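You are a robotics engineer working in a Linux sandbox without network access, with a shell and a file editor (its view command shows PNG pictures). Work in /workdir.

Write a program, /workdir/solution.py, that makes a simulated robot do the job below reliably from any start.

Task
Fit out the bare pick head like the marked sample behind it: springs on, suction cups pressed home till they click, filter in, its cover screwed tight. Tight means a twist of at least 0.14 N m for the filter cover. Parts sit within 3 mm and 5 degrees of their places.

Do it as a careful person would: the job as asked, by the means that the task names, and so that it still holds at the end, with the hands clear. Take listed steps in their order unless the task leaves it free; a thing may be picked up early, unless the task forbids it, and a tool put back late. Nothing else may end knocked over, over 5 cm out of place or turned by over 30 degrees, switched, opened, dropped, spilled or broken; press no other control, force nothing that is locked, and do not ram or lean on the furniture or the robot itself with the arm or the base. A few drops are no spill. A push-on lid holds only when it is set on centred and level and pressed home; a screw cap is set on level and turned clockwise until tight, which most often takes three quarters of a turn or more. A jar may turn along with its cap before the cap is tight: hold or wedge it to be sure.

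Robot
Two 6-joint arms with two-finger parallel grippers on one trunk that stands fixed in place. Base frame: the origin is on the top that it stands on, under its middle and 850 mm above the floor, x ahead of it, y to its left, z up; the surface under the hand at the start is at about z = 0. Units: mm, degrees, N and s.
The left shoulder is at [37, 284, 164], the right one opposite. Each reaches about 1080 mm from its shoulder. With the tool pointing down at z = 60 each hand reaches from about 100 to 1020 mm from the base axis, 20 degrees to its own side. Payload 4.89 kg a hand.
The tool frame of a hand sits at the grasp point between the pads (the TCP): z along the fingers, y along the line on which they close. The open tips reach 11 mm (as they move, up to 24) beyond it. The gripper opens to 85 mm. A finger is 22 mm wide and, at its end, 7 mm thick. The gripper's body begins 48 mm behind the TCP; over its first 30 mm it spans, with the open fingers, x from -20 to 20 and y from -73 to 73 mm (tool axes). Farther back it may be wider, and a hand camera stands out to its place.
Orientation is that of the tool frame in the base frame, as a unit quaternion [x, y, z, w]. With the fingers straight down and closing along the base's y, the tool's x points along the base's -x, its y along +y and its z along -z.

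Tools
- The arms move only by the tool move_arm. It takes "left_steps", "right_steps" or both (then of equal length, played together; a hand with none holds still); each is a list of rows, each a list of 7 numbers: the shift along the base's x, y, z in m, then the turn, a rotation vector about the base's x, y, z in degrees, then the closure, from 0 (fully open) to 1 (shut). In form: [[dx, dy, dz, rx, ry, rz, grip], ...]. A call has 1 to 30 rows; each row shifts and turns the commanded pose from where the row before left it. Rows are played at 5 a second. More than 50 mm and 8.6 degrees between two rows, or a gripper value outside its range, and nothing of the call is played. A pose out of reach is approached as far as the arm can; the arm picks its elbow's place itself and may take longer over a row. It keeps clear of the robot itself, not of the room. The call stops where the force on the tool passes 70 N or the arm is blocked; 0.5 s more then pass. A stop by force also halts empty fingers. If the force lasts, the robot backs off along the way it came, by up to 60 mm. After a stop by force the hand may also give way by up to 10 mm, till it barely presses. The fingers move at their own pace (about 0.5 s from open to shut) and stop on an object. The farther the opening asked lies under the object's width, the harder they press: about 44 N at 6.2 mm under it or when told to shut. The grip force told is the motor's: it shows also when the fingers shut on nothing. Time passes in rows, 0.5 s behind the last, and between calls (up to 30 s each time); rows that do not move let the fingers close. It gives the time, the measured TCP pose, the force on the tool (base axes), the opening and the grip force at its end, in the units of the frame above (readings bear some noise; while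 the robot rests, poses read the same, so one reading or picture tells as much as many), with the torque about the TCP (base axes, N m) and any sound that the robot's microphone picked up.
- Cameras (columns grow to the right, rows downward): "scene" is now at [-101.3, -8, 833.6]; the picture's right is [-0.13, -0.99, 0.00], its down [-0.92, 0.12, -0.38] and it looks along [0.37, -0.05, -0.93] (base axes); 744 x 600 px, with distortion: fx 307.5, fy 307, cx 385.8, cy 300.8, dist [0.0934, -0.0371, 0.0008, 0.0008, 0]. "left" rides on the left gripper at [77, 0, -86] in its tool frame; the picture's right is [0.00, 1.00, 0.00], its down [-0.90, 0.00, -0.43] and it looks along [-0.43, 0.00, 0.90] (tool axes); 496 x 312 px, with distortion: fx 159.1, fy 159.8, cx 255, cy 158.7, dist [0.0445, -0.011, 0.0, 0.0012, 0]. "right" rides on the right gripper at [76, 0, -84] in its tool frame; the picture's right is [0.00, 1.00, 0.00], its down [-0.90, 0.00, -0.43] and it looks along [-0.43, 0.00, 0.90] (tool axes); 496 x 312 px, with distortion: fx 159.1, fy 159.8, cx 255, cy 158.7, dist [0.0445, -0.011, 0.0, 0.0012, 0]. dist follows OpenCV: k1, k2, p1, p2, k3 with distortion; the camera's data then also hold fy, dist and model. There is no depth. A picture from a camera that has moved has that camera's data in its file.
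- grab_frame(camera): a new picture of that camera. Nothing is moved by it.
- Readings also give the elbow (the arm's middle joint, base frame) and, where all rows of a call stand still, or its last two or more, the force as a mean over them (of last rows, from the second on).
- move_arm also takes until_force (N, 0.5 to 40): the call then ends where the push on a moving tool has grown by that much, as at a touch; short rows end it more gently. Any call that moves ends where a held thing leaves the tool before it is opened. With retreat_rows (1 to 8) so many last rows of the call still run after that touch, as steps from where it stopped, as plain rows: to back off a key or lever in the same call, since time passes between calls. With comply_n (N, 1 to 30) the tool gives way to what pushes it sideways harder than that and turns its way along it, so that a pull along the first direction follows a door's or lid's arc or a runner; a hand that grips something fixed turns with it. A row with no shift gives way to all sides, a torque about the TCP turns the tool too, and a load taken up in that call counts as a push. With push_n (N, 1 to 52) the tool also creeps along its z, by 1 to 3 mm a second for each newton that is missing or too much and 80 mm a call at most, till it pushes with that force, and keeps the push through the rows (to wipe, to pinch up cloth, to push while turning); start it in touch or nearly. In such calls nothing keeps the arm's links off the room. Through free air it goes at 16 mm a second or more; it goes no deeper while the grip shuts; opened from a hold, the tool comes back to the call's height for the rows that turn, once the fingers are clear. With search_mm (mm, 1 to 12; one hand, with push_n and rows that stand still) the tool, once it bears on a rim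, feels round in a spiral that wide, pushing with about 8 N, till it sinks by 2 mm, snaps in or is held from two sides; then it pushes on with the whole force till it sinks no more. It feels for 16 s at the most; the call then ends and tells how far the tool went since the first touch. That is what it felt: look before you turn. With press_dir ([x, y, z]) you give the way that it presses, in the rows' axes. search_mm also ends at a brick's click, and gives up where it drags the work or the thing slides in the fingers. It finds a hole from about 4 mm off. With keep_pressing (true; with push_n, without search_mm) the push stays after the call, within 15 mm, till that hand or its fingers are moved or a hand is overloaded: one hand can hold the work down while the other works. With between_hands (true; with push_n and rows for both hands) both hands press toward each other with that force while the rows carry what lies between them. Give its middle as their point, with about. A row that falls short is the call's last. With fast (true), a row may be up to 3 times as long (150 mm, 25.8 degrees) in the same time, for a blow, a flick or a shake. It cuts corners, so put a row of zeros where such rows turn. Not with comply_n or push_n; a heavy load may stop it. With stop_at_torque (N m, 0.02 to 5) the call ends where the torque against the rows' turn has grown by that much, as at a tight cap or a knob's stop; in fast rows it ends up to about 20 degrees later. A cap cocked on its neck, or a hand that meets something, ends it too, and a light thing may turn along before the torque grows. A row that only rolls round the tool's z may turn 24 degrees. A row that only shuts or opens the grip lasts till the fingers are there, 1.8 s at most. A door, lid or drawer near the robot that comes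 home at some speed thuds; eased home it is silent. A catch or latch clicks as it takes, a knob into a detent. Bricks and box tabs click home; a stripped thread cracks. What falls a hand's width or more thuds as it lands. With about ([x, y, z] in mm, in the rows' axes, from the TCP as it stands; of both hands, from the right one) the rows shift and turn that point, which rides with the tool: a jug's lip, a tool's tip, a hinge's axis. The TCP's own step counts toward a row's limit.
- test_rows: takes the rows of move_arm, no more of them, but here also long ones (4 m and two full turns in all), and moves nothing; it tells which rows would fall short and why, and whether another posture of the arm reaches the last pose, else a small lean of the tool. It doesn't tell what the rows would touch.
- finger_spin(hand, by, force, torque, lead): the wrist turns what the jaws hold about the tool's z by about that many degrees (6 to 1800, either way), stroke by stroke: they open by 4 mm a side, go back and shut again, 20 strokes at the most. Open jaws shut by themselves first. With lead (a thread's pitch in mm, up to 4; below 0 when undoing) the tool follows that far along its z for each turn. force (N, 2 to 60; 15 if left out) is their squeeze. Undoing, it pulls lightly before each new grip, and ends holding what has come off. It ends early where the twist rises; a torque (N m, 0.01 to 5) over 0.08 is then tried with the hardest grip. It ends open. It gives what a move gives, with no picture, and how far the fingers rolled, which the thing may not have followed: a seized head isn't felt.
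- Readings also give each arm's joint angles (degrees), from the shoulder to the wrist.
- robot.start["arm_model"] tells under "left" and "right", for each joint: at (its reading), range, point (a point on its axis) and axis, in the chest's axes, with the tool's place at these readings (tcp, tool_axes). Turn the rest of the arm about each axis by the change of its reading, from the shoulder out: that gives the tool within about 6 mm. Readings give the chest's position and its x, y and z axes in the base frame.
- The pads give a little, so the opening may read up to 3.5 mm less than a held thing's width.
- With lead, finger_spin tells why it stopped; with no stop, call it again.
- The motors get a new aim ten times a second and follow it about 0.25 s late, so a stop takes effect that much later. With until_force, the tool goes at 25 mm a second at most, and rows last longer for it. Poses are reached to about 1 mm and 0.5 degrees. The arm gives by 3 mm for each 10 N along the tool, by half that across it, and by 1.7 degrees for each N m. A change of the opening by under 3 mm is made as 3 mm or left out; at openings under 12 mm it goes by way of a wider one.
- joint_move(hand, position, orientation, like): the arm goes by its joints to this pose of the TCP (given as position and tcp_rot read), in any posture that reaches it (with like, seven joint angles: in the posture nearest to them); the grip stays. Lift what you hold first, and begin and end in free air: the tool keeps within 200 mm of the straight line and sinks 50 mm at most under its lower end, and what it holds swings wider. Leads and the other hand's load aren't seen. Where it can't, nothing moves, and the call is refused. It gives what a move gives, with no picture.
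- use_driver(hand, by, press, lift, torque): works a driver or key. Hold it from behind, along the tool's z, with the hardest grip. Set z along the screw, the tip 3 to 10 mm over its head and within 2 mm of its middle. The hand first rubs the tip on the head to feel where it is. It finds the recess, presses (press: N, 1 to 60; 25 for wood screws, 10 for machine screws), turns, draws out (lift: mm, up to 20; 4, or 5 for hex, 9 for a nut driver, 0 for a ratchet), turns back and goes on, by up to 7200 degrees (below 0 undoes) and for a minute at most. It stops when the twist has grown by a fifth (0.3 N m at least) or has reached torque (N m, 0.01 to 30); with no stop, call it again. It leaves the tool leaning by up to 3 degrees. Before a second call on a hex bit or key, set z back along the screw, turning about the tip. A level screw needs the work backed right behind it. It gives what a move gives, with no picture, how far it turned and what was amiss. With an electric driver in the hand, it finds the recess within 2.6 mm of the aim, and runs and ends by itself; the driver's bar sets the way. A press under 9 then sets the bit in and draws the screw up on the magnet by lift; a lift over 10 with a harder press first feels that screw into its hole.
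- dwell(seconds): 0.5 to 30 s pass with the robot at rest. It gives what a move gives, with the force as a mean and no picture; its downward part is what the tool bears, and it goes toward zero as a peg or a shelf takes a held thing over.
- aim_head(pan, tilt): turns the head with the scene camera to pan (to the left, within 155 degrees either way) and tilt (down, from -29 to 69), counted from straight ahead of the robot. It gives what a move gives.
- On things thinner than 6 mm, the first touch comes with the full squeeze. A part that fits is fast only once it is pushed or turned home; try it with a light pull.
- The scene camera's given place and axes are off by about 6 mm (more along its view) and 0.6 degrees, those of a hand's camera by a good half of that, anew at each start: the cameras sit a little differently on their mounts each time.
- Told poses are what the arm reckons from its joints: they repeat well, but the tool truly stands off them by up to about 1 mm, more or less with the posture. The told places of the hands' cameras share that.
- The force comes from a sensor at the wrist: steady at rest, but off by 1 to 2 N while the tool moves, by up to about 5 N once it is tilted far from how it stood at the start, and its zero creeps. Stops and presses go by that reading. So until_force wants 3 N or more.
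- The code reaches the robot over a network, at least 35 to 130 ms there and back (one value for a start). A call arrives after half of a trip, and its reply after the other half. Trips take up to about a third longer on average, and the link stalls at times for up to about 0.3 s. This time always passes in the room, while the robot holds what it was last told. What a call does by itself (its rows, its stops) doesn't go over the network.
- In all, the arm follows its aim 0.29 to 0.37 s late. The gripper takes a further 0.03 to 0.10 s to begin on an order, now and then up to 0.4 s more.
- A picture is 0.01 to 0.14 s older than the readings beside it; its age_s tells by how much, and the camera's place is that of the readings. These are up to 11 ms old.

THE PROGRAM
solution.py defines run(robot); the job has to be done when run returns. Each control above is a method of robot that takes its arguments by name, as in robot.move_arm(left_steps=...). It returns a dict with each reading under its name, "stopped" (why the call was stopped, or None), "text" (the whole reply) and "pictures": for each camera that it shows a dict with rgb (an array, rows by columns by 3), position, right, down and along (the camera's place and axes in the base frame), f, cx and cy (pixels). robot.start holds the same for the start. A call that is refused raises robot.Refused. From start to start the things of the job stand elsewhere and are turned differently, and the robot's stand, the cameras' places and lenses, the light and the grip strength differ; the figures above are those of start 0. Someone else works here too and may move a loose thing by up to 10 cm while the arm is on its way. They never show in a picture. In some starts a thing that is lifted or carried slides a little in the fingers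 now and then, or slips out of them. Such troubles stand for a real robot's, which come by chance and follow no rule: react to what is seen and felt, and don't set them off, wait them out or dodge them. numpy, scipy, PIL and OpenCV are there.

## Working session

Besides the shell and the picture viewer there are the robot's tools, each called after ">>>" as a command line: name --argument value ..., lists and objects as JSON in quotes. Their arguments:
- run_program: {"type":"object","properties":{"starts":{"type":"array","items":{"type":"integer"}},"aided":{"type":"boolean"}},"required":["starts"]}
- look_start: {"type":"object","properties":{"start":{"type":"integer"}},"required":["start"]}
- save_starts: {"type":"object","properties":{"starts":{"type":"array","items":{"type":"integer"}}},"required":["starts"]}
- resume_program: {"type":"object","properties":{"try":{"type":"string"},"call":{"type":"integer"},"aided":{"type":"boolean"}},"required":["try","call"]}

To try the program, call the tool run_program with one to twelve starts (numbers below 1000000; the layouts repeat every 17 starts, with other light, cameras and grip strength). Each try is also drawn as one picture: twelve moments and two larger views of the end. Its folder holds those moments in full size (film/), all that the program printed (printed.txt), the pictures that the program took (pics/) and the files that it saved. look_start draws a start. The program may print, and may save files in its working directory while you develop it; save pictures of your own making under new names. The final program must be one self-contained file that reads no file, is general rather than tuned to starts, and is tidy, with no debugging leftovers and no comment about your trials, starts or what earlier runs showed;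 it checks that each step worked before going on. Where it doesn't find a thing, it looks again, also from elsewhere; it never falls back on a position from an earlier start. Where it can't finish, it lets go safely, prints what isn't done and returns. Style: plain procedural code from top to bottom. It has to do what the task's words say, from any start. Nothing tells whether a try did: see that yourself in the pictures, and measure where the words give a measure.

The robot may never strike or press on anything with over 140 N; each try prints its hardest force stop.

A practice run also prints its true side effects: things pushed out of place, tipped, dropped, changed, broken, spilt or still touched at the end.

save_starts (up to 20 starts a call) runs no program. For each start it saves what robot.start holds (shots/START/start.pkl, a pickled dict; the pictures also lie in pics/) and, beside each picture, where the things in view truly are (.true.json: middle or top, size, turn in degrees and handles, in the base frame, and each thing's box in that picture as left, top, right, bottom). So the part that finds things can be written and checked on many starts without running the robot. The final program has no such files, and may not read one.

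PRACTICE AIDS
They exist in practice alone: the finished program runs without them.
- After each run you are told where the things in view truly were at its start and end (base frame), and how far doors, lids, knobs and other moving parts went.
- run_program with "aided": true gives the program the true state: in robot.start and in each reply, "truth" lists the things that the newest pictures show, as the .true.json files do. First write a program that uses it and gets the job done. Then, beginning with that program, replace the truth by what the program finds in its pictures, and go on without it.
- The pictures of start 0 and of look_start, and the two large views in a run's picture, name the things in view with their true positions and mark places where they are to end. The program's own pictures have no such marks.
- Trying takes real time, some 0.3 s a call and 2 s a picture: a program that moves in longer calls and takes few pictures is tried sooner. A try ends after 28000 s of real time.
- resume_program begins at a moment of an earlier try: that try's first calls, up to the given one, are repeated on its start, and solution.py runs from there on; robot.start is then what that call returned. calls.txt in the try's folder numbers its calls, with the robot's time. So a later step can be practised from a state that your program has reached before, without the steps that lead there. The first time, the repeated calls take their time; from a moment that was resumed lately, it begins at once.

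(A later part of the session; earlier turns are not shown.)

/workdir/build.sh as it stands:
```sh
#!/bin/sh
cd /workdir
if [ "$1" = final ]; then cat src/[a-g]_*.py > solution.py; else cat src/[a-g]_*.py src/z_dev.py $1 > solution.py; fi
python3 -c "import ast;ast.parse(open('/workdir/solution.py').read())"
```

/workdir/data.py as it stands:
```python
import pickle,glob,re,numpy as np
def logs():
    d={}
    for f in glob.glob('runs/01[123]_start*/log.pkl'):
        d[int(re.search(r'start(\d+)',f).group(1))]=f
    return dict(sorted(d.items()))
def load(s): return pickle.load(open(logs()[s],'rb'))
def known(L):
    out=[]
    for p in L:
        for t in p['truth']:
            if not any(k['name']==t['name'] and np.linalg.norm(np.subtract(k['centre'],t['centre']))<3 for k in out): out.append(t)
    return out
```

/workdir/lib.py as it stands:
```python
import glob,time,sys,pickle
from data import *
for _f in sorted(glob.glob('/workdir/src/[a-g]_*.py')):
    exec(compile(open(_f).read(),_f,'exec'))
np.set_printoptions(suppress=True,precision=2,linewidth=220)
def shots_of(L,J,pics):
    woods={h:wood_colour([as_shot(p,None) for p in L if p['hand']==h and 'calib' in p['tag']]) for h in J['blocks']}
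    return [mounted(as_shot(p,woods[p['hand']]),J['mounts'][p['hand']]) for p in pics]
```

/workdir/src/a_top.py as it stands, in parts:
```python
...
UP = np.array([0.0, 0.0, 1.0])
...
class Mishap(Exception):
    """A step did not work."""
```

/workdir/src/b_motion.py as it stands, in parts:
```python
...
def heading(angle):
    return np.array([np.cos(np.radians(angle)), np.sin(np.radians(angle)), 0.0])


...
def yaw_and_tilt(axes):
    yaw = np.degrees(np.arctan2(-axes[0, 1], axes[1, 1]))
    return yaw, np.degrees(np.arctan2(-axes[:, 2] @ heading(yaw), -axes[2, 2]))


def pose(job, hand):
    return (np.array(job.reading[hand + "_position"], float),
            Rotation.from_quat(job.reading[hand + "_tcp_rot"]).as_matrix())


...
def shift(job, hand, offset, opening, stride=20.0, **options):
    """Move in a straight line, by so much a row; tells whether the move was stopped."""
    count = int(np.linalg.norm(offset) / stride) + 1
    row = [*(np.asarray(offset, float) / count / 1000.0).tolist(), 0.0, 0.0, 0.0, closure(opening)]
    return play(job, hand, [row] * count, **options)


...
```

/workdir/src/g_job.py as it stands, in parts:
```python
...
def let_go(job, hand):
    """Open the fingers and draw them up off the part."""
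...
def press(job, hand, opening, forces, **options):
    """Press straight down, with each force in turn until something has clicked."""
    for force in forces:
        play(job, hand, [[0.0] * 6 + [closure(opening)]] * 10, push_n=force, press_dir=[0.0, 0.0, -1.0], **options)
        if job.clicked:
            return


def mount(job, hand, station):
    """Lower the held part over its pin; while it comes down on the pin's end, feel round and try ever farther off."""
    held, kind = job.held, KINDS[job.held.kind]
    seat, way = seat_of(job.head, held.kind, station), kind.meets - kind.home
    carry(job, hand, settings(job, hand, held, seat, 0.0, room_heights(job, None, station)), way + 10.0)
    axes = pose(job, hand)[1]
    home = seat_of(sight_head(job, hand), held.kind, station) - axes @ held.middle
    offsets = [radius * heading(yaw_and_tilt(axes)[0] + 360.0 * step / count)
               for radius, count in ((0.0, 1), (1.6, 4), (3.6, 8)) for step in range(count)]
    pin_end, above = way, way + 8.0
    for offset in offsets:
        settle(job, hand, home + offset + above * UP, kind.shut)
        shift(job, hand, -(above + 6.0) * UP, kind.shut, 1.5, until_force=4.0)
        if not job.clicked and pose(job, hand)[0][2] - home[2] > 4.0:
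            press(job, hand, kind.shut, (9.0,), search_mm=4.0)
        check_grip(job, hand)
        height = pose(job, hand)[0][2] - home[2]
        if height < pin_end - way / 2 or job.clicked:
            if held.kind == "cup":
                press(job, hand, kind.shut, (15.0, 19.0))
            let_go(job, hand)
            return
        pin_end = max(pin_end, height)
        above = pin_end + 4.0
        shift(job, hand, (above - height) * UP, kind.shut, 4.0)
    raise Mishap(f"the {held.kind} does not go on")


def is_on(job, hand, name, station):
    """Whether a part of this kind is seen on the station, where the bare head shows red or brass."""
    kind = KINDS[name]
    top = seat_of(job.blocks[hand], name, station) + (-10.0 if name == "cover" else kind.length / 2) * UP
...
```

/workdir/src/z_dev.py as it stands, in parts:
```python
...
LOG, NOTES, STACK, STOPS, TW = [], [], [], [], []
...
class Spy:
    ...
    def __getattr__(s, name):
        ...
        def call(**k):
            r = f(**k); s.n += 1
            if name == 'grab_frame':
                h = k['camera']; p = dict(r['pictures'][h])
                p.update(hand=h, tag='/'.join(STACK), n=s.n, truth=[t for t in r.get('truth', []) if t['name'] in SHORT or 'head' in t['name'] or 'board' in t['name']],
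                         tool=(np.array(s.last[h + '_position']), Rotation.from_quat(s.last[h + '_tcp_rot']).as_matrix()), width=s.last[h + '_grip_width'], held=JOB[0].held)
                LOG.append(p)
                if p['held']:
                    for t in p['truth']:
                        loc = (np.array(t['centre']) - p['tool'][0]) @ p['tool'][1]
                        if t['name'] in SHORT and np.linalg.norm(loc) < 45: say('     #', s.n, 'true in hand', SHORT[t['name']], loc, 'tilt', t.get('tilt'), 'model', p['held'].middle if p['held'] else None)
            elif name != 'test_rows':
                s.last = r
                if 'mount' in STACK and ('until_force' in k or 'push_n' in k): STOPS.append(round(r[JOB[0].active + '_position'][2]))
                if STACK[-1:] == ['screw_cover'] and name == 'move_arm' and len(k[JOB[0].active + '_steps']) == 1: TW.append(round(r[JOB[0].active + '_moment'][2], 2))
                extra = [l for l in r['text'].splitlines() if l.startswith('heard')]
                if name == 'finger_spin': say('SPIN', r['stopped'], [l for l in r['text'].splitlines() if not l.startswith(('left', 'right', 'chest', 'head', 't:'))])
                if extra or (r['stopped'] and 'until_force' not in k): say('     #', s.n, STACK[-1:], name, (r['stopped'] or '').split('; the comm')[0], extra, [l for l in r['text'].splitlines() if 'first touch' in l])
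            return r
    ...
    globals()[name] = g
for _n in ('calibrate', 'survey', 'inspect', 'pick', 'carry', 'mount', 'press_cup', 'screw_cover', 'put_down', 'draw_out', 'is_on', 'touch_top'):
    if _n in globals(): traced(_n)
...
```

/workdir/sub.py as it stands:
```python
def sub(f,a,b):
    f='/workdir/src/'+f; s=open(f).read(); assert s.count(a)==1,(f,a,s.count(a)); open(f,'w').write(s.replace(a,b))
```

>>> resume_program --try "057_start35" --call 334 --aided true

```text
start 35: the program ran to its end; ended at 423 s after 25 calls; force stops 0; side effects: ph spring2 is still touched; picture: runs/060_start35/film.png
truly, at the start (base frame, mm): spindle spring middle [249.0, 404.0, 15.0], turned -76.0 degrees; spindle spring middle [300.0, 289.0, 23.0], turned -85.0 degrees; spindle spring middle [293.0, 241.0, 23.0], turned 44.0 degrees; filter cartridge middle [116.0, 220.0, 13.0], turned 110.0 degrees; suction cup middle [176.0, -160.0, 10.0], turned -90.0 degrees; suction cup middle [318.0, -220.0, 10.0], turned -71.0 degrees; suction cup middle [237.0, -124.0, 10.0], turned -97.0 degrees; filter cover middle [353.0, -81.0, 19.0], turned -92.0 degrees; copper contact middle [500.0, 505.0, 5.0], turned -90.0 degrees; copper contact middle [500.0, 471.0, 5.0], turned 81.0 degrees; copper contact middle [470.0, 506.0, 5.0], turned -80.0 degrees; copper contact middle [500.0, 438.0, 5.0], turned -95.0 degrees; copper contact middle [470.0, 471.0, 5.0], turned 85.0 degrees; blue parts tray middle [470.0, 455.0, 14.0], turned -90.0 degrees; copper contact middle [470.0, 439.0, 5.0], turned -81.0 degrees; copper contact middle [440.0, 503.0, 5.0], turned -84.0 degrees
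truly, at the end (base frame, mm): spindle spring middle [275.0, 128.0, 43.0], turned -148.0 degrees; spindle spring middle [298.0, 169.0, 21.0], turned -117.0 degrees; spindle spring middle [274.0, 76.0, 46.0], turned 41.0 degrees; suction cup middle [176.0, -160.0, 10.0], turned -90.0 degrees; suction cup middle [318.0, -220.0, 10.0], turned -71.0 degrees; suction cup middle [237.0, -124.0, 10.0], turned -97.0 degrees; filter cover middle [353.0, -81.0, 19.0], turned -92.0 degrees; bare pick head middle [275.0, 49.0, 37.0], turned -90.0 degrees; peg board middle [300.0, 289.0, 9.0], turned -85.0 degrees; tarnished contact middle [465.0, -41.0, 5.0], turned -95.0 degrees; tarnished contact middle [430.0, -107.0, 5.0], turned -90.0 degrees; yellow rework tray middle [450.0, -90.0, 14.0], turned -90.0 degrees; tarnished contact middle [465.0, -75.0, 5.0], turned 80.0 degrees; tarnished contact middle [438.0, -139.0, 5.0], turned 86.0 degrees; start button middle [462.0, -245.0, 62.0], slid to -0.0 (shut 0.0, open 4.0); copper contact middle [440.0, 406.0, 5.0], turned 81.0 degrees
truly, parts that move: start button slides from 0 (shut) to 4 (open) mm: -0 at the start, -0 to -0 on the way, -0 at the end; main switch turns from 0 (shut) to 90 (open) degrees: 90 at the start, 90 to 90 on the way, 90 at the end; stop button slides from 0 (shut) to 4 (open) mm: -0 at the start, -0 to -0 on the way, -0 at the end; speed dial turns from -60 (shut) to 60 (open) degrees: 0 at the start, 0 to 0 on the way, 0 at the end; zero button slides from 0 (shut) to 4 (open) mm: -0 at the start, -0 to -0 on the way, -0 at the end; direction switch turns from -45 (shut) to 45 (open) degrees: 45 at the start, 45 to 45 on the way, 45 at the end; emergency stop slides from 0 (shut) to 8 (open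) mm: 0 at the start, 0 to 0 on the way, 0 at the end; hood lamp switch turns from 0 (shut) to 90 (open) degrees: 90 at the start, 90 to 90 on the way, 90 at the end
p [256.9, 75.8, 58.3] F [0.6, -3.2, 0.8] M [0.3, 0.08, 0.29] w 13.6 g 21 (np.float64(-0.14682354227804387), np.float64(-39.98589586399239)) [('spindle spri', [274.0, 76.0, 43.0], 1, 43.0), ('bare pick he', [275.0, 50.0, 37.0], 0, -90.0)]
0 0 True 0.6 p [257.4, 75.4, 58.3] F [1.2, -2.8, -0.1] M [0.31, 0.13, 0.29] w 13.6 g 22 2.4s [ 0.5 -0.4  0. ]
0 90 True 1.4 p [256.9, 77.2, 58.6] F [-0.1, -3.9, -0.2] M [0.31, -0.01, 0.28] w 13.6 g 22 2.4s [0.3 0.4 0.1]
0 180 True 0.4 p [256.8, 76.2, 58.3] F [1.9, -3.2, -0.6] M [0.35, 0.13, 0.32] w 13.6 g 22 2.3s [ 0.2 -0.2  0. ]
0 270 True 1.0 p [256.9, 74.8, 58.4] F [0.5, -1.6, -0.9] M [0.28, -0.04, 0.29] w 13.6 g 22 2.3s [-0.1  0.2  0.2]
3 0 True 1.9 p [258.8, 75.6, 61.8] F [-0.2, -2.9, -0.7] M [0.22, -0.01, 0.23] w 13.6 g 22 2.4s [-0.1  0.3  0.4]
3 90 True 1.2 p [256.6, 77.0, 61.6] F [1.0, -3.0, -1.2] M [0.21, -0.12, 0.21] w 13.6 g 22 2.3s [ 0.   0.1 -0.7]
3 180 True 0.4 p [256.6, 76.0, 60.4] F [0.6, -2.9, -1.0] M [0.3, -0.05, 0.29] w 13.6 g 22 2.3s [-0.2  0.4  0. ]
3 270 True 0.8 p [257.1, 75.0, 61.5] F [1.0, -1.9, -1.2] M [0.27, 0.02, 0.27] w 13.6 g 22 2.3s [-0.2  0.1  0.1]
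[('spindle spri', [274.0, 76.0, 46.0], 0, 41.0), ('bare pick he', [275.0, 49.0, 37.0], 0, -90.0)]
```

```bash
cd /workdir; python - <<'E'
from sub import sub
sub('g_job.py','''        if height < pin_end - way / 2 or job.clicked:
            if held.kind == "cup":
                press(job, hand, kind.shut, (15.0, 19.0))
            let_go(job, hand)
            return
        pin_end = max(pin_end, height)
        above = pin_end + 4.0
        shift(job, hand, (above - height) * UP, kind.shut, 4.0)
    raise Mishap(f"the {held.kind} does not go on")
''','''        if height < pin_end - way / 2 or job.clicked:
            break
        pin_end = max(pin_end, height)
        above = pin_end + 4.0
        shift(job, hand, (above - height) * UP, kind.shut, 4.0)
    else:
        raise Mishap(f"the {held.kind} does not go on")
    if held.kind == "cup":
        press(job, hand, kind.shut, (15.0, 19.0))
    if not (job.clicked or held.kind == "cover" or on_pin(job, hand, kind.shut)):
        shift(job, hand, (way + 10.0) * UP, kind.shut, 4.0)
        raise Mishap(f"the {held.kind} has missed its pin")
    let_go(job, hand)
''')
sub('g_job.py','''def mount(job, hand, station):''','''def on_pin(job, hand, opening):
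    """Whether something stops the held part both ways when it is nudged to and fro."""
    place, axes = pose(job, hand)
    stops = []
    for length in (6.0, -6.0):
        stops.append(shift(job, hand, length * heading(yaw_and_tilt(axes)[0]), opening, 1.0, until_force=3.0))
        shift(job, hand, place - pose(job, hand)[0], opening)
    return all(stops)


def mount(job, hand, station):''')
sub('z_dev.py',"'is_on', 'touch_top')","'is_on', 'touch_top', 'on_pin')")
sub('z_dev.py',"if 'mount' in STACK and (","if STACK[-1:] == ['mount'] and (")
E
./build.sh
```

```text
(no output)
```

>>> run_program --starts '[51,52,53,54,55,56,58,59]' --aided true

```text
start 51: the program ran to its end; ended at 523 s after 352 calls; force stops 0; side effects: none; picture: runs/061_start51/film.png
truly, at the start (base frame, mm): spindle spring middle [135.0, 232.0, 23.0], turned -55.0 degrees; spindle spring middle [165.0, 177.0, 23.0], turned 103.0 degrees; filter cartridge middle [410.0, -25.0, 13.0], turned -93.0 degrees; suction cup middle [123.0, -98.0, 10.0], turned 52.0 degrees; suction cup middle [127.0, -205.0, 10.0], turned -121.0 degrees; filter cover middle [283.0, -234.0, 19.0], turned -87.0 degrees; main switch middle [528.0, -295.0, 66.0], turned to 90.0 degrees (shut 0.0, open 90.0); start button middle [462.0, -295.0, 62.0], slid to -0.0 (shut 0.0, open 4.0); speed dial middle [528.0, -375.0, 66.0], turned to 0.0 degrees (shut -60.0, open 60.0); stop button middle [462.0, -375.0, 62.0], slid to -0.0 (shut 0.0, open 4.0); tarnished contact middle [438.0, -189.0, 5.0], turned 86.0 degrees; yellow rework tray middle [450.0, -140.0, 14.0], turned -90.0 degrees; tarnished contact middle [465.0, -125.0, 5.0], turned 80.0 degrees; tarnished contact middle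 [430.0, -157.0, 5.0], turned -90.0 degrees; copper contact middle [500.0, 354.0, 5.0], turned 81.0 degrees; copper contact middle [470.0, 354.0, 5.0], turned 97.0 degrees
truly, at the end (base frame, mm): spindle spring middle [275.0, 26.0, 43.0], turned -43.0 degrees; spindle spring middle [275.0, 78.0, 43.0], turned -76.0 degrees; spindle spring middle [275.0, -25.0, 43.0], turned 66.0 degrees; filter cartridge middle [275.0, -77.0, 48.0], turned -92.0 degrees; suction cup middle [275.0, 78.0, 68.0], turned 35.0 degrees; suction cup middle [275.0, -26.0, 68.0], turned -76.0 degrees; suction cup middle [275.0, 26.0, 68.0], turned 163.0 degrees; filter cover middle [275.0, -78.0, 47.0], turned -58.0 degrees; emergency stop middle [460.0, -560.0, 78.0], slid to 0.0 (shut 0.0, open 8.0); parts scale tare button middle [394.0, -995.0, 19.0], slid to -0.0 (shut 0.0, open 2.0)
truly, parts that move: main switch turns from 0 (shut) to 90 (open) degrees: 90 at the start, 90 to 90 on the way, 90 at the end; start button slides from 0 (shut) to 4 (open) mm: -0 at the start, -0 to -0 on the way, -0 at the end; speed dial turns from -60 (shut) to 60 (open) degrees: 0 at the start, 0 to 0 on the way, 0 at the end; stop button slides from 0 (shut) to 4 (open) mm: -0 at the start, -0 to -0 on the way, -0 at the end; emergency stop slides from 0 (shut) to 8 (open) mm: 0 at the start, 0 to 0 on the way, 0 at the end; zero button slides from 0 (shut) to 4 (open) mm: -0 at the start, -0 to -0 on the way, -0 at the end; direction switch turns from -45 (shut) to 45 (open) degrees: 45 at the start, 45 to 45 on the way, 45 at the end; hood lamp switch turns from 0 (shut) to 90 (open) degrees: 90 at the start, 90 to 90 on the way, 90 at the end

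start 52: the program ran to its end; ended at 624 s after 405 calls; force stops 0; side effects: none; picture: runs/061_start52/film.png
truly, at the start (base frame, mm): spindle spring middle [300.0, 289.0, 23.0], turned -85.0 degrees; spindle spring middle [293.0, 241.0, 23.0], turned 44.0 degrees; filter cartridge middle [116.0, 220.0, 13.0], turned 110.0 degrees; suction cup middle [176.0, -160.0, 10.0], turned -90.0 degrees; suction cup middle [318.0, -220.0, 10.0], turned -71.0 degrees; suction cup middle [237.0, -124.0, 10.0], turned -97.0 degrees; filter cover middle [353.0, -81.0, 19.0], turned -92.0 degrees; tarnished contact middle [465.0, -41.0, 5.0], turned -95.0 degrees; main switch middle [528.0, -245.0, 66.0], turned to 90.0 degrees (shut 0.0, open 90.0); tarnished contact middle [465.0, -75.0, 5.0], turned 80.0 degrees; yellow rework tray middle [450.0, -90.0, 14.0], turned -90.0 degrees; copper contact middle [675.0, -19.0, 7.0], turned -91.0 degrees; start button middle [462.0, -245.0, 62.0], slid to -0.0 (shut 0.0, open 4.0); tarnished contact middle [430.0, -107.0, 5.0], turned -90.0 degrees; tarnished contact middle [438.0, -139.0, 5.0], turned 86.0 degrees; copper contact middle [500.0, 505.0, 5.0], turned -90.0 degrees
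truly, at the end (base frame, mm): spindle spring middle [275.0, 23.0, 43.0], turned 1.0 degrees; filter cartridge middle [275.0, -28.0, 48.0], turned 110.0 degrees; suction cup middle [275.0, 24.0, 68.0], turned -75.0 degrees; suction cup middle [275.0, 76.0, 68.0], turned -40.0 degrees; suction cup middle [275.0, 128.0, 68.0], turned -76.0 degrees; filter cover middle [275.0, -28.0, 48.0], turned -55.0 degrees; parts scale tare button middle [394.0, -945.0, 19.0], slid to -0.0 (shut 0.0, open 2.0); parts scale middle [480.0, -890.0, 9.0], turned -90.0 degrees
truly, parts that move: main switch turns from 0 (shut) to 90 (open) degrees: 90 at the start, 90 to 90 on the way, 90 at the end; start button slides from 0 (shut) to 4 (open) mm: -0 at the start, -0 to -0 on the way, -0 at the end; parts scale tare button slides from 0 (shut) to 2 (open) mm: -0 at the start, -0 to -0 on the way, -0 at the end; stop button slides from 0 (shut) to 4 (open) mm: -0 at the start, -0 to -0 on the way, -0 at the end; speed dial turns from -60 (shut) to 60 (open) degrees: 0 at the start, 0 to 0 on the way, 0 at the end; direction switch turns from -45 (shut) to 45 (open) degrees: 45 at the start, 45 to 45 on the way, 45 at the end; zero button slides from 0 (shut) to 4 (open) mm: -0 at the start, -0 to -0 on the way, -0 at the end; emergency stop slides from 0 (shut) to 8 (open) mm: 0 at the start, 0 to 0 on the way, 0 at the end

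start 53: the program ran to its end; ended at 547 s after 356 calls; force stops 0; side effects: none; picture: runs/061_start53/film.png
truly, at the start (base frame, mm): spindle spring middle [202.0, 248.0, 23.0], turned -91.0 degrees; spindle spring middle [204.0, 169.0, 23.0], turned 138.0 degrees; spindle spring middle [123.0, 49.0, 15.0], turned 18.0 degrees; filter cartridge middle [341.0, -47.0, 13.0], turned 27.0 degrees; suction cup middle [149.0, -114.0, 10.0], turned 137.0 degrees; suction cup middle [120.0, -193.0, 10.0], turned -127.0 degrees; suction cup middle [196.0, -287.0, 10.0], turned -79.0 degrees; filter cover middle [334.0, -191.0, 19.0], turned -156.0 degrees; main switch middle [528.0, -295.0, 66.0], turned to 90.0 degrees (shut 0.0, open 90.0); start button middle [462.0, -295.0, 62.0], slid to -0.0 (shut 0.0, open 4.0); speed dial middle [528.0, -375.0, 66.0], turned to 0.0 degrees (shut -60.0, open 60.0); stop button middle [462.0, -375.0, 62.0], slid to -0.0 (shut 0.0, open 4.0); direction switch middle [528.0, -455.0, 66.0], turned to 45.0 degrees (shut -45.0, open 45.0); tarnished contact middle [438.0, -189.0, 5.0], turned 86.0 degrees; zero button middle [462.0, -455.0, 62.0], slid to -0.0 (shut 0.0, open 4.0); yellow rework tray middle [450.0, -140.0, 14.0], turned -90.0 degrees
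truly, at the end (base frame, mm): spindle spring middle [275.0, 26.0, 43.0], turned -148.0 degrees; spindle spring middle [275.0, 78.0, 43.0], turned 108.0 degrees; spindle spring middle [275.0, -26.0, 43.0], turned 64.0 degrees; filter cartridge middle [274.0, -78.0, 48.0], turned 71.0 degrees; suction cup middle [275.0, 78.0, 68.0], turned 142.0 degrees; suction cup middle [275.0, 26.0, 68.0], turned -124.0 degrees; suction cup middle [275.0, -26.0, 68.0], turned -49.0 degrees; filter cover middle [275.0, -78.0, 48.0], turned -121.0 degrees; emergency stop middle [460.0, -560.0, 78.0], slid to 0.0 (shut 0.0, open 8.0); parts scale tare button middle [394.0, -995.0, 19.0], slid to -0.0 (shut 0.0, open 2.0)
truly, parts that move: main switch turns from 0 (shut) to 90 (open) degrees: 90 at the start, 90 to 90 on the way, 90 at the end; start button slides from 0 (shut) to 4 (open) mm: -0 at the start, -0 to -0 on the way, -0 at the end; speed dial turns from -60 (shut) to 60 (open) degrees: 0 at the start, 0 to 0 on the way, 0 at the end; stop button slides from 0 (shut) to 4 (open) mm: -0 at the start, -0 to -0 on the way, -0 at the end; direction switch turns from -45 (shut) to 45 (open) degrees: 45 at the start, 45 to 45 on the way, 45 at the end; zero button slides from 0 (shut) to 4 (open) mm: -0 at the start, -0 to -0 on the way, -0 at the end; emergency stop slides from 0 (shut) to 8 (open) mm: 0 at the start, 0 to 0 on the way, 0 at the end; hood lamp switch turns from 0 (shut) to 90 (open) degrees: 90 at the start, 90 to 90 on the way, 90 at the end

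start 54: the program ran to its end; ended at 663 s after 438 calls; force stops 0; side effects: none; picture: runs/061_start54/film.png
truly, at the start (base frame, mm): spindle spring middle [257.0, 447.0, 15.0], turned 155.0 degrees; spindle spring middle [135.0, 195.0, 23.0], turned -91.0 degrees; filter cartridge middle [361.0, 389.0, 13.0], turned 165.0 degrees; suction cup middle [115.0, -43.0, 10.0], turned -96.0 degrees; suction cup middle [221.0, -132.0, 10.0], turned -93.0 degrees; suction cup middle [301.0, -121.0, 10.0], turned -72.0 degrees; filter cover middle [352.0, -179.0, 19.0], turned -25.0 degrees; blue parts tray middle [470.0, 455.0, 14.0], turned -90.0 degrees; copper contact middle [470.0, 471.0, 5.0], turned 85.0 degrees; copper contact middle [500.0, 471.0, 5.0], turned 81.0 degrees; copper contact middle [470.0, 506.0, 5.0], turned -80.0 degrees; copper contact middle [500.0, 505.0, 5.0], turned -90.0 degrees; copper contact middle [470.0, 439.0, 5.0], turned -81.0 degrees; copper contact middle [440.0, 471.0, 5.0], turned 86.0 degrees; copper contact middle [500.0, 438.0, 5.0], turned -95.0 degrees; copper contact middle [440.0, 503.0, 5.0], turned -84.0 degrees
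truly, at the end (base frame, mm): spindle spring middle [275.0, 23.0, 43.0], turned -176.0 degrees; spindle spring middle [275.0, 128.0, 43.0], turned 142.0 degrees; spindle spring middle [275.0, 75.0, 43.0], turned -107.0 degrees; filter cartridge middle [275.0, -28.0, 48.0], turned 92.0 degrees; suction cup middle [275.0, 24.0, 68.0], turned -175.0 degrees; suction cup middle [275.0, 76.0, 68.0], turned -78.0 degrees; suction cup middle [275.0, 128.0, 68.0], turned -52.0 degrees; filter cover middle [275.0, -28.0, 48.0], turned 8.0 degrees; parts scale tare button middle [394.0, -945.0, 19.0], slid to -0.0 (shut 0.0, open 2.0); parts scale middle [480.0, -890.0, 9.0], turned -90.0 degrees
truly, parts that move: start button slides from 0 (shut) to 4 (open) mm: -0 at the start, -0 to -0 on the way, -0 at the end; main switch turns from 0 (shut) to 90 (open) degrees: 90 at the start, 90 to 90 on the way, 90 at the end; stop button slides from 0 (shut) to 4 (open) mm: -0 at the start, -0 to -0 on the way, -0 at the end; speed dial turns from -60 (shut) to 60 (open) degrees: 0 at the start, 0 to 0 on the way, 0 at the end; zero button slides from 0 (shut) to 4 (open) mm: -0 at the start, -0 to -0 on the way, -0 at the end; direction switch turns from -45 (shut) to 45 (open) degrees: 45 at the start, 45 to 45 on the way, 45 at the end; emergency stop slides from 0 (shut) to 8 (open) mm: 0 at the start, 0 to 0 on the way, 0 at the end; hood lamp switch turns from 0 (shut) to 90 (open) degrees: 90 at the start, 90 to 90 on the way, 90 at the end
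the cup is not in the fingers; trying again

start 55: the program ran to its end; ended at 591 s after 376 calls; force stops 0; side effects: none; picture: runs/061_start55/film.png
truly, at the start (base frame, mm): spindle spring middle [239.0, 260.0, 23.0], turned -114.0 degrees; spindle spring middle [217.0, 204.0, 23.0], turned -105.0 degrees; spindle spring middle [203.0, 177.0, 23.0], turned -114.0 degrees; filter cartridge middle [314.0, 189.0, 13.0], turned -94.0 degrees; suction cup middle [186.0, -106.0, 10.0], turned -123.0 degrees; suction cup middle [236.0, -235.0, 10.0], turned -96.0 degrees; suction cup middle [199.0, -247.0, 10.0], turned 103.0 degrees; filter cover middle [271.0, -189.0, 19.0], turned 171.0 degrees; main switch middle [528.0, -295.0, 66.0], turned to 90.0 degrees (shut 0.0, open 90.0); start button middle [462.0, -295.0, 62.0], slid to -0.0 (shut 0.0, open 4.0); speed dial middle [528.0, -375.0, 66.0], turned to 0.0 degrees (shut -60.0, open 60.0); tarnished contact middle [465.0, -125.0, 5.0], turned 80.0 degrees; stop button middle [462.0, -375.0, 62.0], slid to -0.0 (shut 0.0, open 4.0); yellow rework tray middle [450.0, -140.0, 14.0], turned -90.0 degrees; tarnished contact middle [438.0, -189.0, 5.0], turned 86.0 degrees; copper contact middle [675.0, -69.0, 7.0], turned -91.0 degrees
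truly, at the end (base frame, mm): spindle spring middle [274.0, -27.0, 43.0], turned 137.0 degrees; spindle spring middle [275.0, 77.0, 43.0], turned -84.0 degrees; filter cartridge middle [274.0, -78.0, 48.0], turned -139.0 degrees; suction cup middle [275.0, 26.0, 68.0], turned -120.0 degrees; suction cup middle [275.0, 78.0, 68.0], turned -61.0 degrees; suction cup middle [275.0, -26.0, 68.0], turned 146.0 degrees; filter cover middle [275.0, -78.0, 48.0], turned -150.0 degrees; emergency stop middle [460.0, -560.0, 78.0], slid to 0.0 (shut 0.0, open 8.0); parts scale tare button middle [394.0, -995.0, 19.0], slid to -0.0 (shut 0.0, open 2.0)
truly, parts that move: main switch turns from 0 (shut) to 90 (open) degrees: 90 at the start, 90 to 90 on the way, 90 at the end; start button slides from 0 (shut) to 4 (open) mm: -0 at the start, -0 to -0 on the way, -0 at the end; speed dial turns from -60 (shut) to 60 (open) degrees: 0 at the start, 0 to 0 on the way, 0 at the end; stop button slides from 0 (shut) to 4 (open) mm: -0 at the start, -0 to -0 on the way, -0 at the end; emergency stop slides from 0 (shut) to 8 (open) mm: 0 at the start, 0 to 0 on the way, 0 at the end; zero button slides from 0 (shut) to 4 (open) mm: -0 at the start, -0 to -0 on the way, -0 at the end; direction switch turns from -45 (shut) to 45 (open) degrees: 45 at the start, 45 to 45 on the way, 45 at the end; hood lamp switch turns from 0 (shut) to 90 (open) degrees: 90 at the start, 90 to 90 on the way, 90 at the end

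start 56: the program ran to its end; ended at 562 s after 377 calls; force stops 0; side effects: none; picture: runs/061_start56/film.png
truly, at the start (base frame, mm): spindle spring middle [331.0, 257.0, 23.0], turned -96.0 degrees; spindle spring middle [309.0, 227.0, 23.0], turned -78.0 degrees; spindle spring middle [233.0, 150.0, 15.0], turned -71.0 degrees; filter cartridge middle [150.0, 7.0, 13.0], turned 173.0 degrees; suction cup middle [207.0, -198.0, 10.0], turned -53.0 degrees; suction cup middle [279.0, -241.0, 10.0], turned -82.0 degrees; suction cup middle [262.0, -163.0, 10.0], turned 55.0 degrees; filter cover middle [186.0, -121.0, 19.0], turned -106.0 degrees; main switch middle [528.0, -295.0, 66.0], turned to 90.0 degrees (shut 0.0, open 90.0); speed dial middle [528.0, -375.0, 66.0], turned to 0.0 degrees (shut -60.0, open 60.0); start button middle [462.0, -295.0, 62.0], slid to -0.0 (shut 0.0, open 4.0); stop button middle [462.0, -375.0, 62.0], slid to -0.0 (shut 0.0, open 4.0); direction switch middle [528.0, -455.0, 66.0], turned to 45.0 degrees (shut -45.0, open 45.0); copper contact middle [675.0, -69.0, 7.0], turned -91.0 degrees; tarnished contact middle [438.0, -189.0, 5.0], turned 86.0 degrees; tarnished contact middle [465.0, -125.0, 5.0], turned 80.0 degrees
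truly, at the end (base frame, mm): spindle spring middle [275.0, 26.0, 43.0], turned -157.0 degrees; spindle spring middle [275.0, 78.0, 43.0], turned -169.0 degrees; spindle spring middle [275.0, -26.0, 43.0], turned -130.0 degrees; filter cartridge middle [275.0, -78.0, 48.0], turned 174.0 degrees; suction cup middle [275.0, 26.0, 68.0], turned -37.0 degrees; suction cup middle [275.0, 78.0, 68.0], turned -59.0 degrees; suction cup middle [275.0, -26.0, 68.0], turned 82.0 degrees; filter cover middle [275.0, -78.0, 48.0], turned -100.0 degrees; emergency stop middle [460.0, -560.0, 78.0], slid to 0.0 (shut 0.0, open 8.0); parts scale tare button middle [394.0, -995.0, 19.0], slid to -0.0 (shut 0.0, open 2.0)
truly, parts that move: main switch turns from 0 (shut) to 90 (open) degrees: 90 at the start, 90 to 90 on the way, 90 at the end; speed dial turns from -60 (shut) to 60 (open) degrees: 0 at the start, 0 to 0 on the way, 0 at the end; start button slides from 0 (shut) to 4 (open) mm: -0 at the start, -0 to -0 on the way, -0 at the end; stop button slides from 0 (shut) to 4 (open) mm: -0 at the start, -0 to -0 on the way, -0 at the end; direction switch turns from -45 (shut) to 45 (open) degrees: 45 at the start, 45 to 45 on the way, 45 at the end; emergency stop slides from 0 (shut) to 8 (open) mm: 0 at the start, 0 to 0 on the way, 0 at the end; zero button slides from 0 (shut) to 4 (open) mm: -0 at the start, -0 to -0 on the way, -0 at the end; hood lamp switch turns from 0 (shut) to 90 (open) degrees: 90 at the start, 90 to 90 on the way, 90 at the end

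start 58: the program ran to its end; ended at 730 s after 478 calls; force stops 0; side effects: none; picture: runs/061_start58/film.png
truly, at the start (base frame, mm): spindle spring middle [253.0, 354.0, 15.0], turned 110.0 degrees; spindle spring middle [295.0, 236.0, 23.0], turned -74.0 degrees; spindle spring middle [316.0, 151.0, 7.0], turned 16.0 degrees; filter cartridge middle [183.0, 227.0, 13.0], turned 169.0 degrees; suction cup middle [159.0, -126.0, 10.0], turned -59.0 degrees; suction cup middle [259.0, -260.0, 10.0], turned 42.0 degrees; filter cover middle [332.0, -207.0, 19.0], turned -99.0 degrees; main switch middle [528.0, -295.0, 66.0], turned to 90.0 degrees (shut 0.0, open 90.0); start button middle [462.0, -295.0, 62.0], slid to -0.0 (shut 0.0, open 4.0); tarnished contact middle [465.0, -125.0, 5.0], turned 80.0 degrees; yellow rework tray middle [450.0, -140.0, 14.0], turned -90.0 degrees; tarnished contact middle [438.0, -189.0, 5.0], turned 86.0 degrees; tarnished contact middle [465.0, -91.0, 5.0], turned -95.0 degrees; tarnished contact middle [430.0, -157.0, 5.0], turned -90.0 degrees; copper contact middle [500.0, 354.0, 5.0], turned 81.0 degrees; copper contact middle [500.0, 388.0, 5.0], turned -95.0 degrees
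truly, at the end (base frame, mm): spindle spring middle [275.0, 25.0, 43.0], turned 33.0 degrees; spindle spring middle [276.0, 77.0, 43.0], turned -120.0 degrees; spindle spring middle [275.0, -27.0, 43.0], turned -105.0 degrees; filter cartridge middle [275.0, -79.0, 48.0], turned 138.0 degrees; suction cup middle [275.0, -27.0, 68.0], turned -44.0 degrees; suction cup middle [275.0, 77.0, 68.0], turned 91.0 degrees; suction cup middle [275.0, 25.0, 68.0], turned -75.0 degrees; filter cover middle [275.0, -79.0, 48.0], turned -60.0 degrees; emergency stop middle [460.0, -560.0, 78.0], slid to 0.0 (shut 0.0, open 8.0); parts scale tare button middle [394.0, -995.0, 19.0], slid to -0.0 (shut 0.0, open 2.0)
truly, parts that move: main switch turns from 0 (shut) to 90 (open) degrees: 90 at the start, 90 to 90 on the way, 90 at the end; start button slides from 0 (shut) to 4 (open) mm: -0 at the start, -0 to -0 on the way, -0 at the end; emergency stop slides from 0 (shut) to 8 (open) mm: 0 at the start, 0 to 0 on the way, 0 at the end; stop button slides from 0 (shut) to 4 (open) mm: -0 at the start, -0 to -0 on the way, -0 at the end; speed dial turns from -60 (shut) to 60 (open) degrees: 0 at the start, 0 to 0 on the way, 0 at the end; direction switch turns from -45 (shut) to 45 (open) degrees: 45 at the start, 45 to 45 on the way, 45 at the end; zero button slides from 0 (shut) to 4 (open) mm: -0 at the start, -0 to -0 on the way, -0 at the end; hood lamp switch turns from 0 (shut) to 90 (open) degrees: 90 at the start, 90 to 90 on the way, 90 at the end
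the fingers met something on the way to the spring; trying again

start 59: the program ran to its end; ended at 561 s after 369 calls; force stops 0; side effects: none; picture: runs/061_start59/film.png
truly, at the start (base frame, mm): spindle spring middle [192.0, 263.0, 15.0], turned 158.0 degrees; spindle spring middle [179.0, 153.0, 23.0], turned -74.0 degrees; spindle spring middle [184.0, 101.0, 23.0], turned 10.0 degrees; filter cartridge middle [266.0, 317.0, 13.0], turned -126.0 degrees; suction cup middle [306.0, -218.0, 10.0], turned -68.0 degrees; suction cup middle [97.0, -180.0, 10.0], turned -72.0 degrees; suction cup middle [240.0, -239.0, 10.0], turned -101.0 degrees; filter cover middle [166.0, -189.0, 19.0], turned 68.0 degrees; main switch middle [528.0, -295.0, 66.0], turned to 90.0 degrees (shut 0.0, open 90.0); speed dial middle [528.0, -375.0, 66.0], turned to 0.0 degrees (shut -60.0, open 60.0); start button middle [462.0, -295.0, 62.0], slid to -0.0 (shut 0.0, open 4.0); stop button middle [462.0, -375.0, 62.0], slid to -0.0 (shut 0.0, open 4.0); black plastic tray middle [731.0, 50.0, 11.0], turned -91.0 degrees; direction switch middle [528.0, -455.0, 66.0], turned to 45.0 degrees (shut -45.0, open 45.0); copper contact middle [500.0, 354.0, 5.0], turned 81.0 degrees; copper contact middle [470.0, 354.0, 5.0], turned 97.0 degrees
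truly, at the end (base frame, mm): spindle spring middle [275.0, -26.0, 43.0], turned 85.0 degrees; spindle spring middle [275.0, 26.0, 43.0], turned -93.0 degrees; spindle spring middle [275.0, 78.0, 43.0], turned -4.0 degrees; filter cartridge middle [275.0, -78.0, 48.0], turned 172.0 degrees; suction cup middle [275.0, 26.0, 68.0], turned -31.0 degrees; suction cup middle [275.0, -26.0, 68.0], turned -44.0 degrees; suction cup middle [275.0, 78.0, 68.0], turned -61.0 degrees; filter cover middle [275.0, -78.0, 48.0], turned 90.0 degrees; emergency stop middle [460.0, -560.0, 78.0], slid to 0.0 (shut 0.0, open 8.0); parts scale tare button middle [394.0, -995.0, 19.0], slid to -0.0 (shut 0.0, open 2.0)
truly, parts that move: main switch turns from 0 (shut) to 90 (open) degrees: 90 at the start, 90 to 90 on the way, 90 at the end; speed dial turns from -60 (shut) to 60 (open) degrees: 0 at the start, 0 to 0 on the way, 0 at the end; start button slides from 0 (shut) to 4 (open) mm: -0 at the start, -0 to -0 on the way, -0 at the end; stop button slides from 0 (shut) to 4 (open) mm: -0 at the start, -0 to -0 on the way, -0 at the end; direction switch turns from -45 (shut) to 45 (open) degrees: 45 at the start, 45 to 45 on the way, 45 at the end; emergency stop slides from 0 (shut) to 8 (open) mm: 0 at the start, 0 to 0 on the way, 0 at the end; zero button slides from 0 (shut) to 4 (open) mm: -0 at the start, -0 to -0 on the way, -0 at the end; hood lamp switch turns from 0 (shut) to 90 (open) degrees: 90 at the start, 90 to 90 on the way, 90 at the end
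```

```bash
cd /workdir; grep -h on_pin runs/061*/notes.txt | awk '{print $NF}' | sort | uniq -c; python t_r.py 061; grep -h "mount " runs/061*/notes.txt | grep "\[.*,.*,.*\]" | cut -c1-150; sed -n 3,24p runs/061_start58/notes.txt | cut -c1-220; cat t_r.py
```

```text
     32 True
061_start51/ ca0:0/48 co0:0/52 sp1:0/43 sp2:0/43 sp3:0/43 su1:0/68 su2:0/68 su3:0/68
061_start52/ ca0:0/48 co0:0/52 sp1:0/43 sp2:0/43 sp3:0/43 su1:0/68 su2:0/68 su3:0/68
061_start53/ ca0:0/48 co0:0/52 sp1:0/43 sp2:0/43 sp3:0/43 su1:0/68 su2:0/68 su3:0/68
061_start54/ ca0:0/48 co0:0/52 sp1:0/43 sp2:0/43 sp3:0/43 su1:0/68 su2:0/68 su3:0/68
061_start55/ ca0:0/48 co0:0/52 sp1:0/43 sp2:0/43 sp3:0/43 su1:0/68 su2:0/68 su3:0/68
061_start56/ ca0:0/48 co0:0/52 sp1:0/43 sp2:0/43 sp3:0/43 su1:0/68 su2:0/68 su3:0/68
061_start58/ ca0:0/48 co0:0/52 sp1:0/43 sp2:0/43 sp3:0/43 su1:0/68 su2:0/68 su3:0/68
061_start59/ ca0:0/48 co0:0/52 sp1:0/43 sp2:0/43 sp3:0/43 su1:0/68 su2:0/68 su3:0/68
 #227-243 t302 mount right 26.0 -> None stops [96, 86, 85]
 #219-255 t333 mount right 78.0 -> None stops [101, 100, 100, 100, 100, 90, 90]
 #271-287 t380 mount right 26.0 -> None stops [98, 90, 89]
 #300-310 t410 mount right -26.0 -> None stops [97, 89, 89]
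 #211-227 t287 mount right 78.0 -> None stops [99, 89, 89]
 #240-250 t321 mount right 26.0 -> None stops [97, 87, 87]
 #263-273 t355 mount right -26.0 -> None stops [96, 87, 87]
 #209-225 t287 mount right 78.0 -> None stops [98, 87, 87]
 #303-319 t405 mount right 26.0 -> None stops [95, 87, 87]
 #218-228 t295 mount right 78.0 -> None stops [100, 89, 89]
 #220-231 t282 mount right 78.0 -> None stops [98, 88, 88]
 #244-260 t317 mount right 26.0 -> None stops [97, 89, 89]
 #273-284 t350 mount right -26.0 -> None stops [96, 88, 87]
 #325-335 t445 mount right 78.0 -> None stops [98, 88, 88]
 #348-360 t483 mount right 26.0 -> None stops [92, 82, 82]
 #208-224 t275 mount right 78.0 -> None stops [99, 86, 86]
 #237-253 t315 mount right 26.0 -> None stops [97, 86, 85]
 #55-99 t93 survey 0 -> None board ([296.7 235.3   8. ] 106.0) spots [(89, -265, 424), (160, -126, 388), (259, -261, 408), (183, 227, 388), (253, 354, 200), (296, 235, 188), (317, 149, 328), (331, -207, 976), (309, 192, 
  #99-102 t101 inspect left -> True <spring [295.2 235.7  23. ] [0. 0. 1.]> at [295.2 235.7]
  #102-109 t112 pick left <spring <spring [295.2 235.7  23. ] [0. 0. 1.]>> -> True <spring [ 0.3  0.  24.4] 0.0> w 14.0 F 21 yaw -15 tilt 0
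  #109-111 t115 carry left 50.0 -> [275.4  76.8  67.4] yaw -60 tilt -0
     # 112 true in hand spr [ 0.7  0.  25.1] tilt 0 model [ 0.3  0.  24.4]
  #116-120 t130 on_pin left 7.0 -> True 
 #109-123 t134 mount left 78.0 -> None stops [70, 67]
 #123-126 t135 is_on left spring 78.0 -> True dev 
  #126-129 t138 inspect left -> True None at [309.1 192. ]
  #129-132 t140 inspect left -> True None at [284.3 278.6]
  #132-135 t142 inspect left -> True <spring [253.  354.1  15. ] [0. 0. 1.]> at [253.  354.1]
   # 145 pick RAISED Mishap('the fingers met something on the way to the spring') 
 #147-150 t162 is_on left spring 26.0 -> False dev 
 #150-194 t200 survey 1 -> None board ([296.7 235.3   8. ] 106.0) spots [(89, -265, 420), (160, -126, 368), (259, -261, 412), (183, 227, 380), (252, 353, 180), (317, 148, 344), (331, -207, 972), (309, 192, 0), (296, 235,
  #196-199 t214 inspect left -> True None at [309.1 192. ]
  #199-202 t216 inspect left -> True None at [296.7 235.3]
  #202-205 t218 inspect left -> True None at [284.3 278.6]
  #205-208 t220 inspect left -> True <spring [252.4 353.4  15. ] [0. 0. 1.]> at [252.4 353.4]
  #208-216 t232 pick left <spring <spring [252.4 353.4  15. ] [0. 0. 1.]>> -> True <spring [-1.2 -0.  23.7] -12.0> w 13.1 F 22 yaw 0 tilt 12
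  #216-218 t237 carry left 50.0 -> [276.2  21.5  66.5] yaw -75 tilt 12
     # 219 true in hand spr [-1.7  0.1 22.9] tilt 1 model [-1.2 -0.  23.7]
  #228-232 t256 on_pin left 7.0 -> True 
import glob,pickle,sys,numpy as np,collections
for d in sorted(sum((glob.glob('runs/%s*/log.pkl'%p) for p in sys.argv[1:]),[])):
    L,J=pickle.load(open(d,'rb'))
    last={}
    for p in L[-6:]:
        hd=[t for t in p['truth'] if 'bare' in t['name']]
        for t in p['truth']:
            c=t['centre']
            if t['name'].startswith(('spindle','suction','filter')) and abs(c[0]-J['head'][0])<6 and 38<c[2]<72:
                a=c[1]-J['head'][1]; k=int(round((a+78)/52))
                last[(t['name'][:10],k)]=(t['tilt'],c[2])
    print(d[5:17],' '.join('%s%d:%s/%.0f'%(k[0][:2] if k[0][0]=='s' else k[0][7:9],k[1],v[0],v[1]) for k,v in sorted(last.items())))
```

```bash
cd /workdir; sed -n 135,147p runs/061_start58/calls.txt; python - <<'E'
import pickle,numpy as np
from lib import *
L,J=pickle.load(open('runs/061_start58/log.pkl','rb'))
for p in L:
    if 133<=p['n']<=146 or 206<=p['n']<=214: print(p['n'],p['tag'],p['tool'][0],yaw_and_tilt(p['tool'][1]),p['width'],[(t['centre'],t.get('tilt')) for t in p['truth'] if 'spring' in t['name'] and t['centre'][1]>300])
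E
grep -l "fingers met" runs/0[3-6]*/notes.txt | wc -l; ls -d runs/0[3-6]* | wc -l; grep -H "fingers met" runs/0[3-6]*/notes.txt | cut -c1-140
```

```text
135 141.6 s grab_frame
136 142.1 s test_rows
137 146.3 s move_arm
138 146.4 s grab_frame
139 147.3 s move_arm
140 148.2 s move_arm
141 149.1 s move_arm
142 150.0 s move_arm
143 153.9 s move_arm
144 155.0 s move_arm
145 156.7 s move_arm
146 156.7 s test_rows
147 160.6 s move_arm
135 fetch/inspect [294.1 287.4 107.6] (np.float64(-60.001684743184434), np.float64(0.31307763899687674)) 29.9 [([253.0, 354.0, 15.0], 0)]
138 fetch/pick [255.5 355.6  82.9] (np.float64(15.11259817940823), np.float64(12.128009015880954)) 26.0 [([253.0, 354.0, 15.0], 0)]
208 fetch/inspect [278.3 427.4 107.6] (np.float64(69.7962867137578), np.float64(0.1595777608568083)) 30.4 [([253.0, 354.0, 15.0], 0)]
212 fetch/pick [255.2 353.2  83.5] (np.float64(0.11399280241020049), np.float64(11.592190028587423)) 26.5 [([253.0, 354.0, 15.0], 0)]
2
94
runs/030_start75/notes.txt:   # 137 pick RAISED Mishap('the fingers met something on the way to the spring')
runs/061_start58/notes.txt:   # 145 pick RAISED Mishap('the fingers met something on the way to the spring') 
```

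```bash
cd /workdir; ./build.sh final; wc -l solution.py; awk 'length>120' solution.py | wc -l; grep -n "truth\|pickle\|open(\|say(\|snug\|start [0-9]\|TODO" solution.py; python - <<'E'
import ast,collections
src=open('/workdir/solution.py').read(); t=ast.parse(src)
names=collections.Counter(n.id for n in ast.walk(t) if isinstance(n,ast.Name) and isinstance(n.ctx,ast.Load))
print('unused functions',[f.name for f in t.body if isinstance(f,ast.FunctionDef) and not names[f.name]])
print('unused consts',[n.id for s in t.body if isinstance(s,ast.Assign) for n in ast.walk(s) if isinstance(n,ast.Name) and isinstance(n.ctx,ast.Store) and not names[n.id]])
for f in t.body:
    if isinstance(f,ast.FunctionDef):
        st={n.id for n in ast.walk(f) if isinstance(n,ast.Name) and isinstance(n.ctx,ast.Store)}|{a.arg for a in f.args.args}
        ld={n.id for n in ast.walk(f) if isinstance(n,ast.Name) and isinstance(n.ctx,ast.Load)}
        if st-ld-{'_'}: print(f.name,st-ld)
E
cp solution.py final_062.py
```

```text
1390 solution.py
0
unused functions ['run']
unused consts []
```

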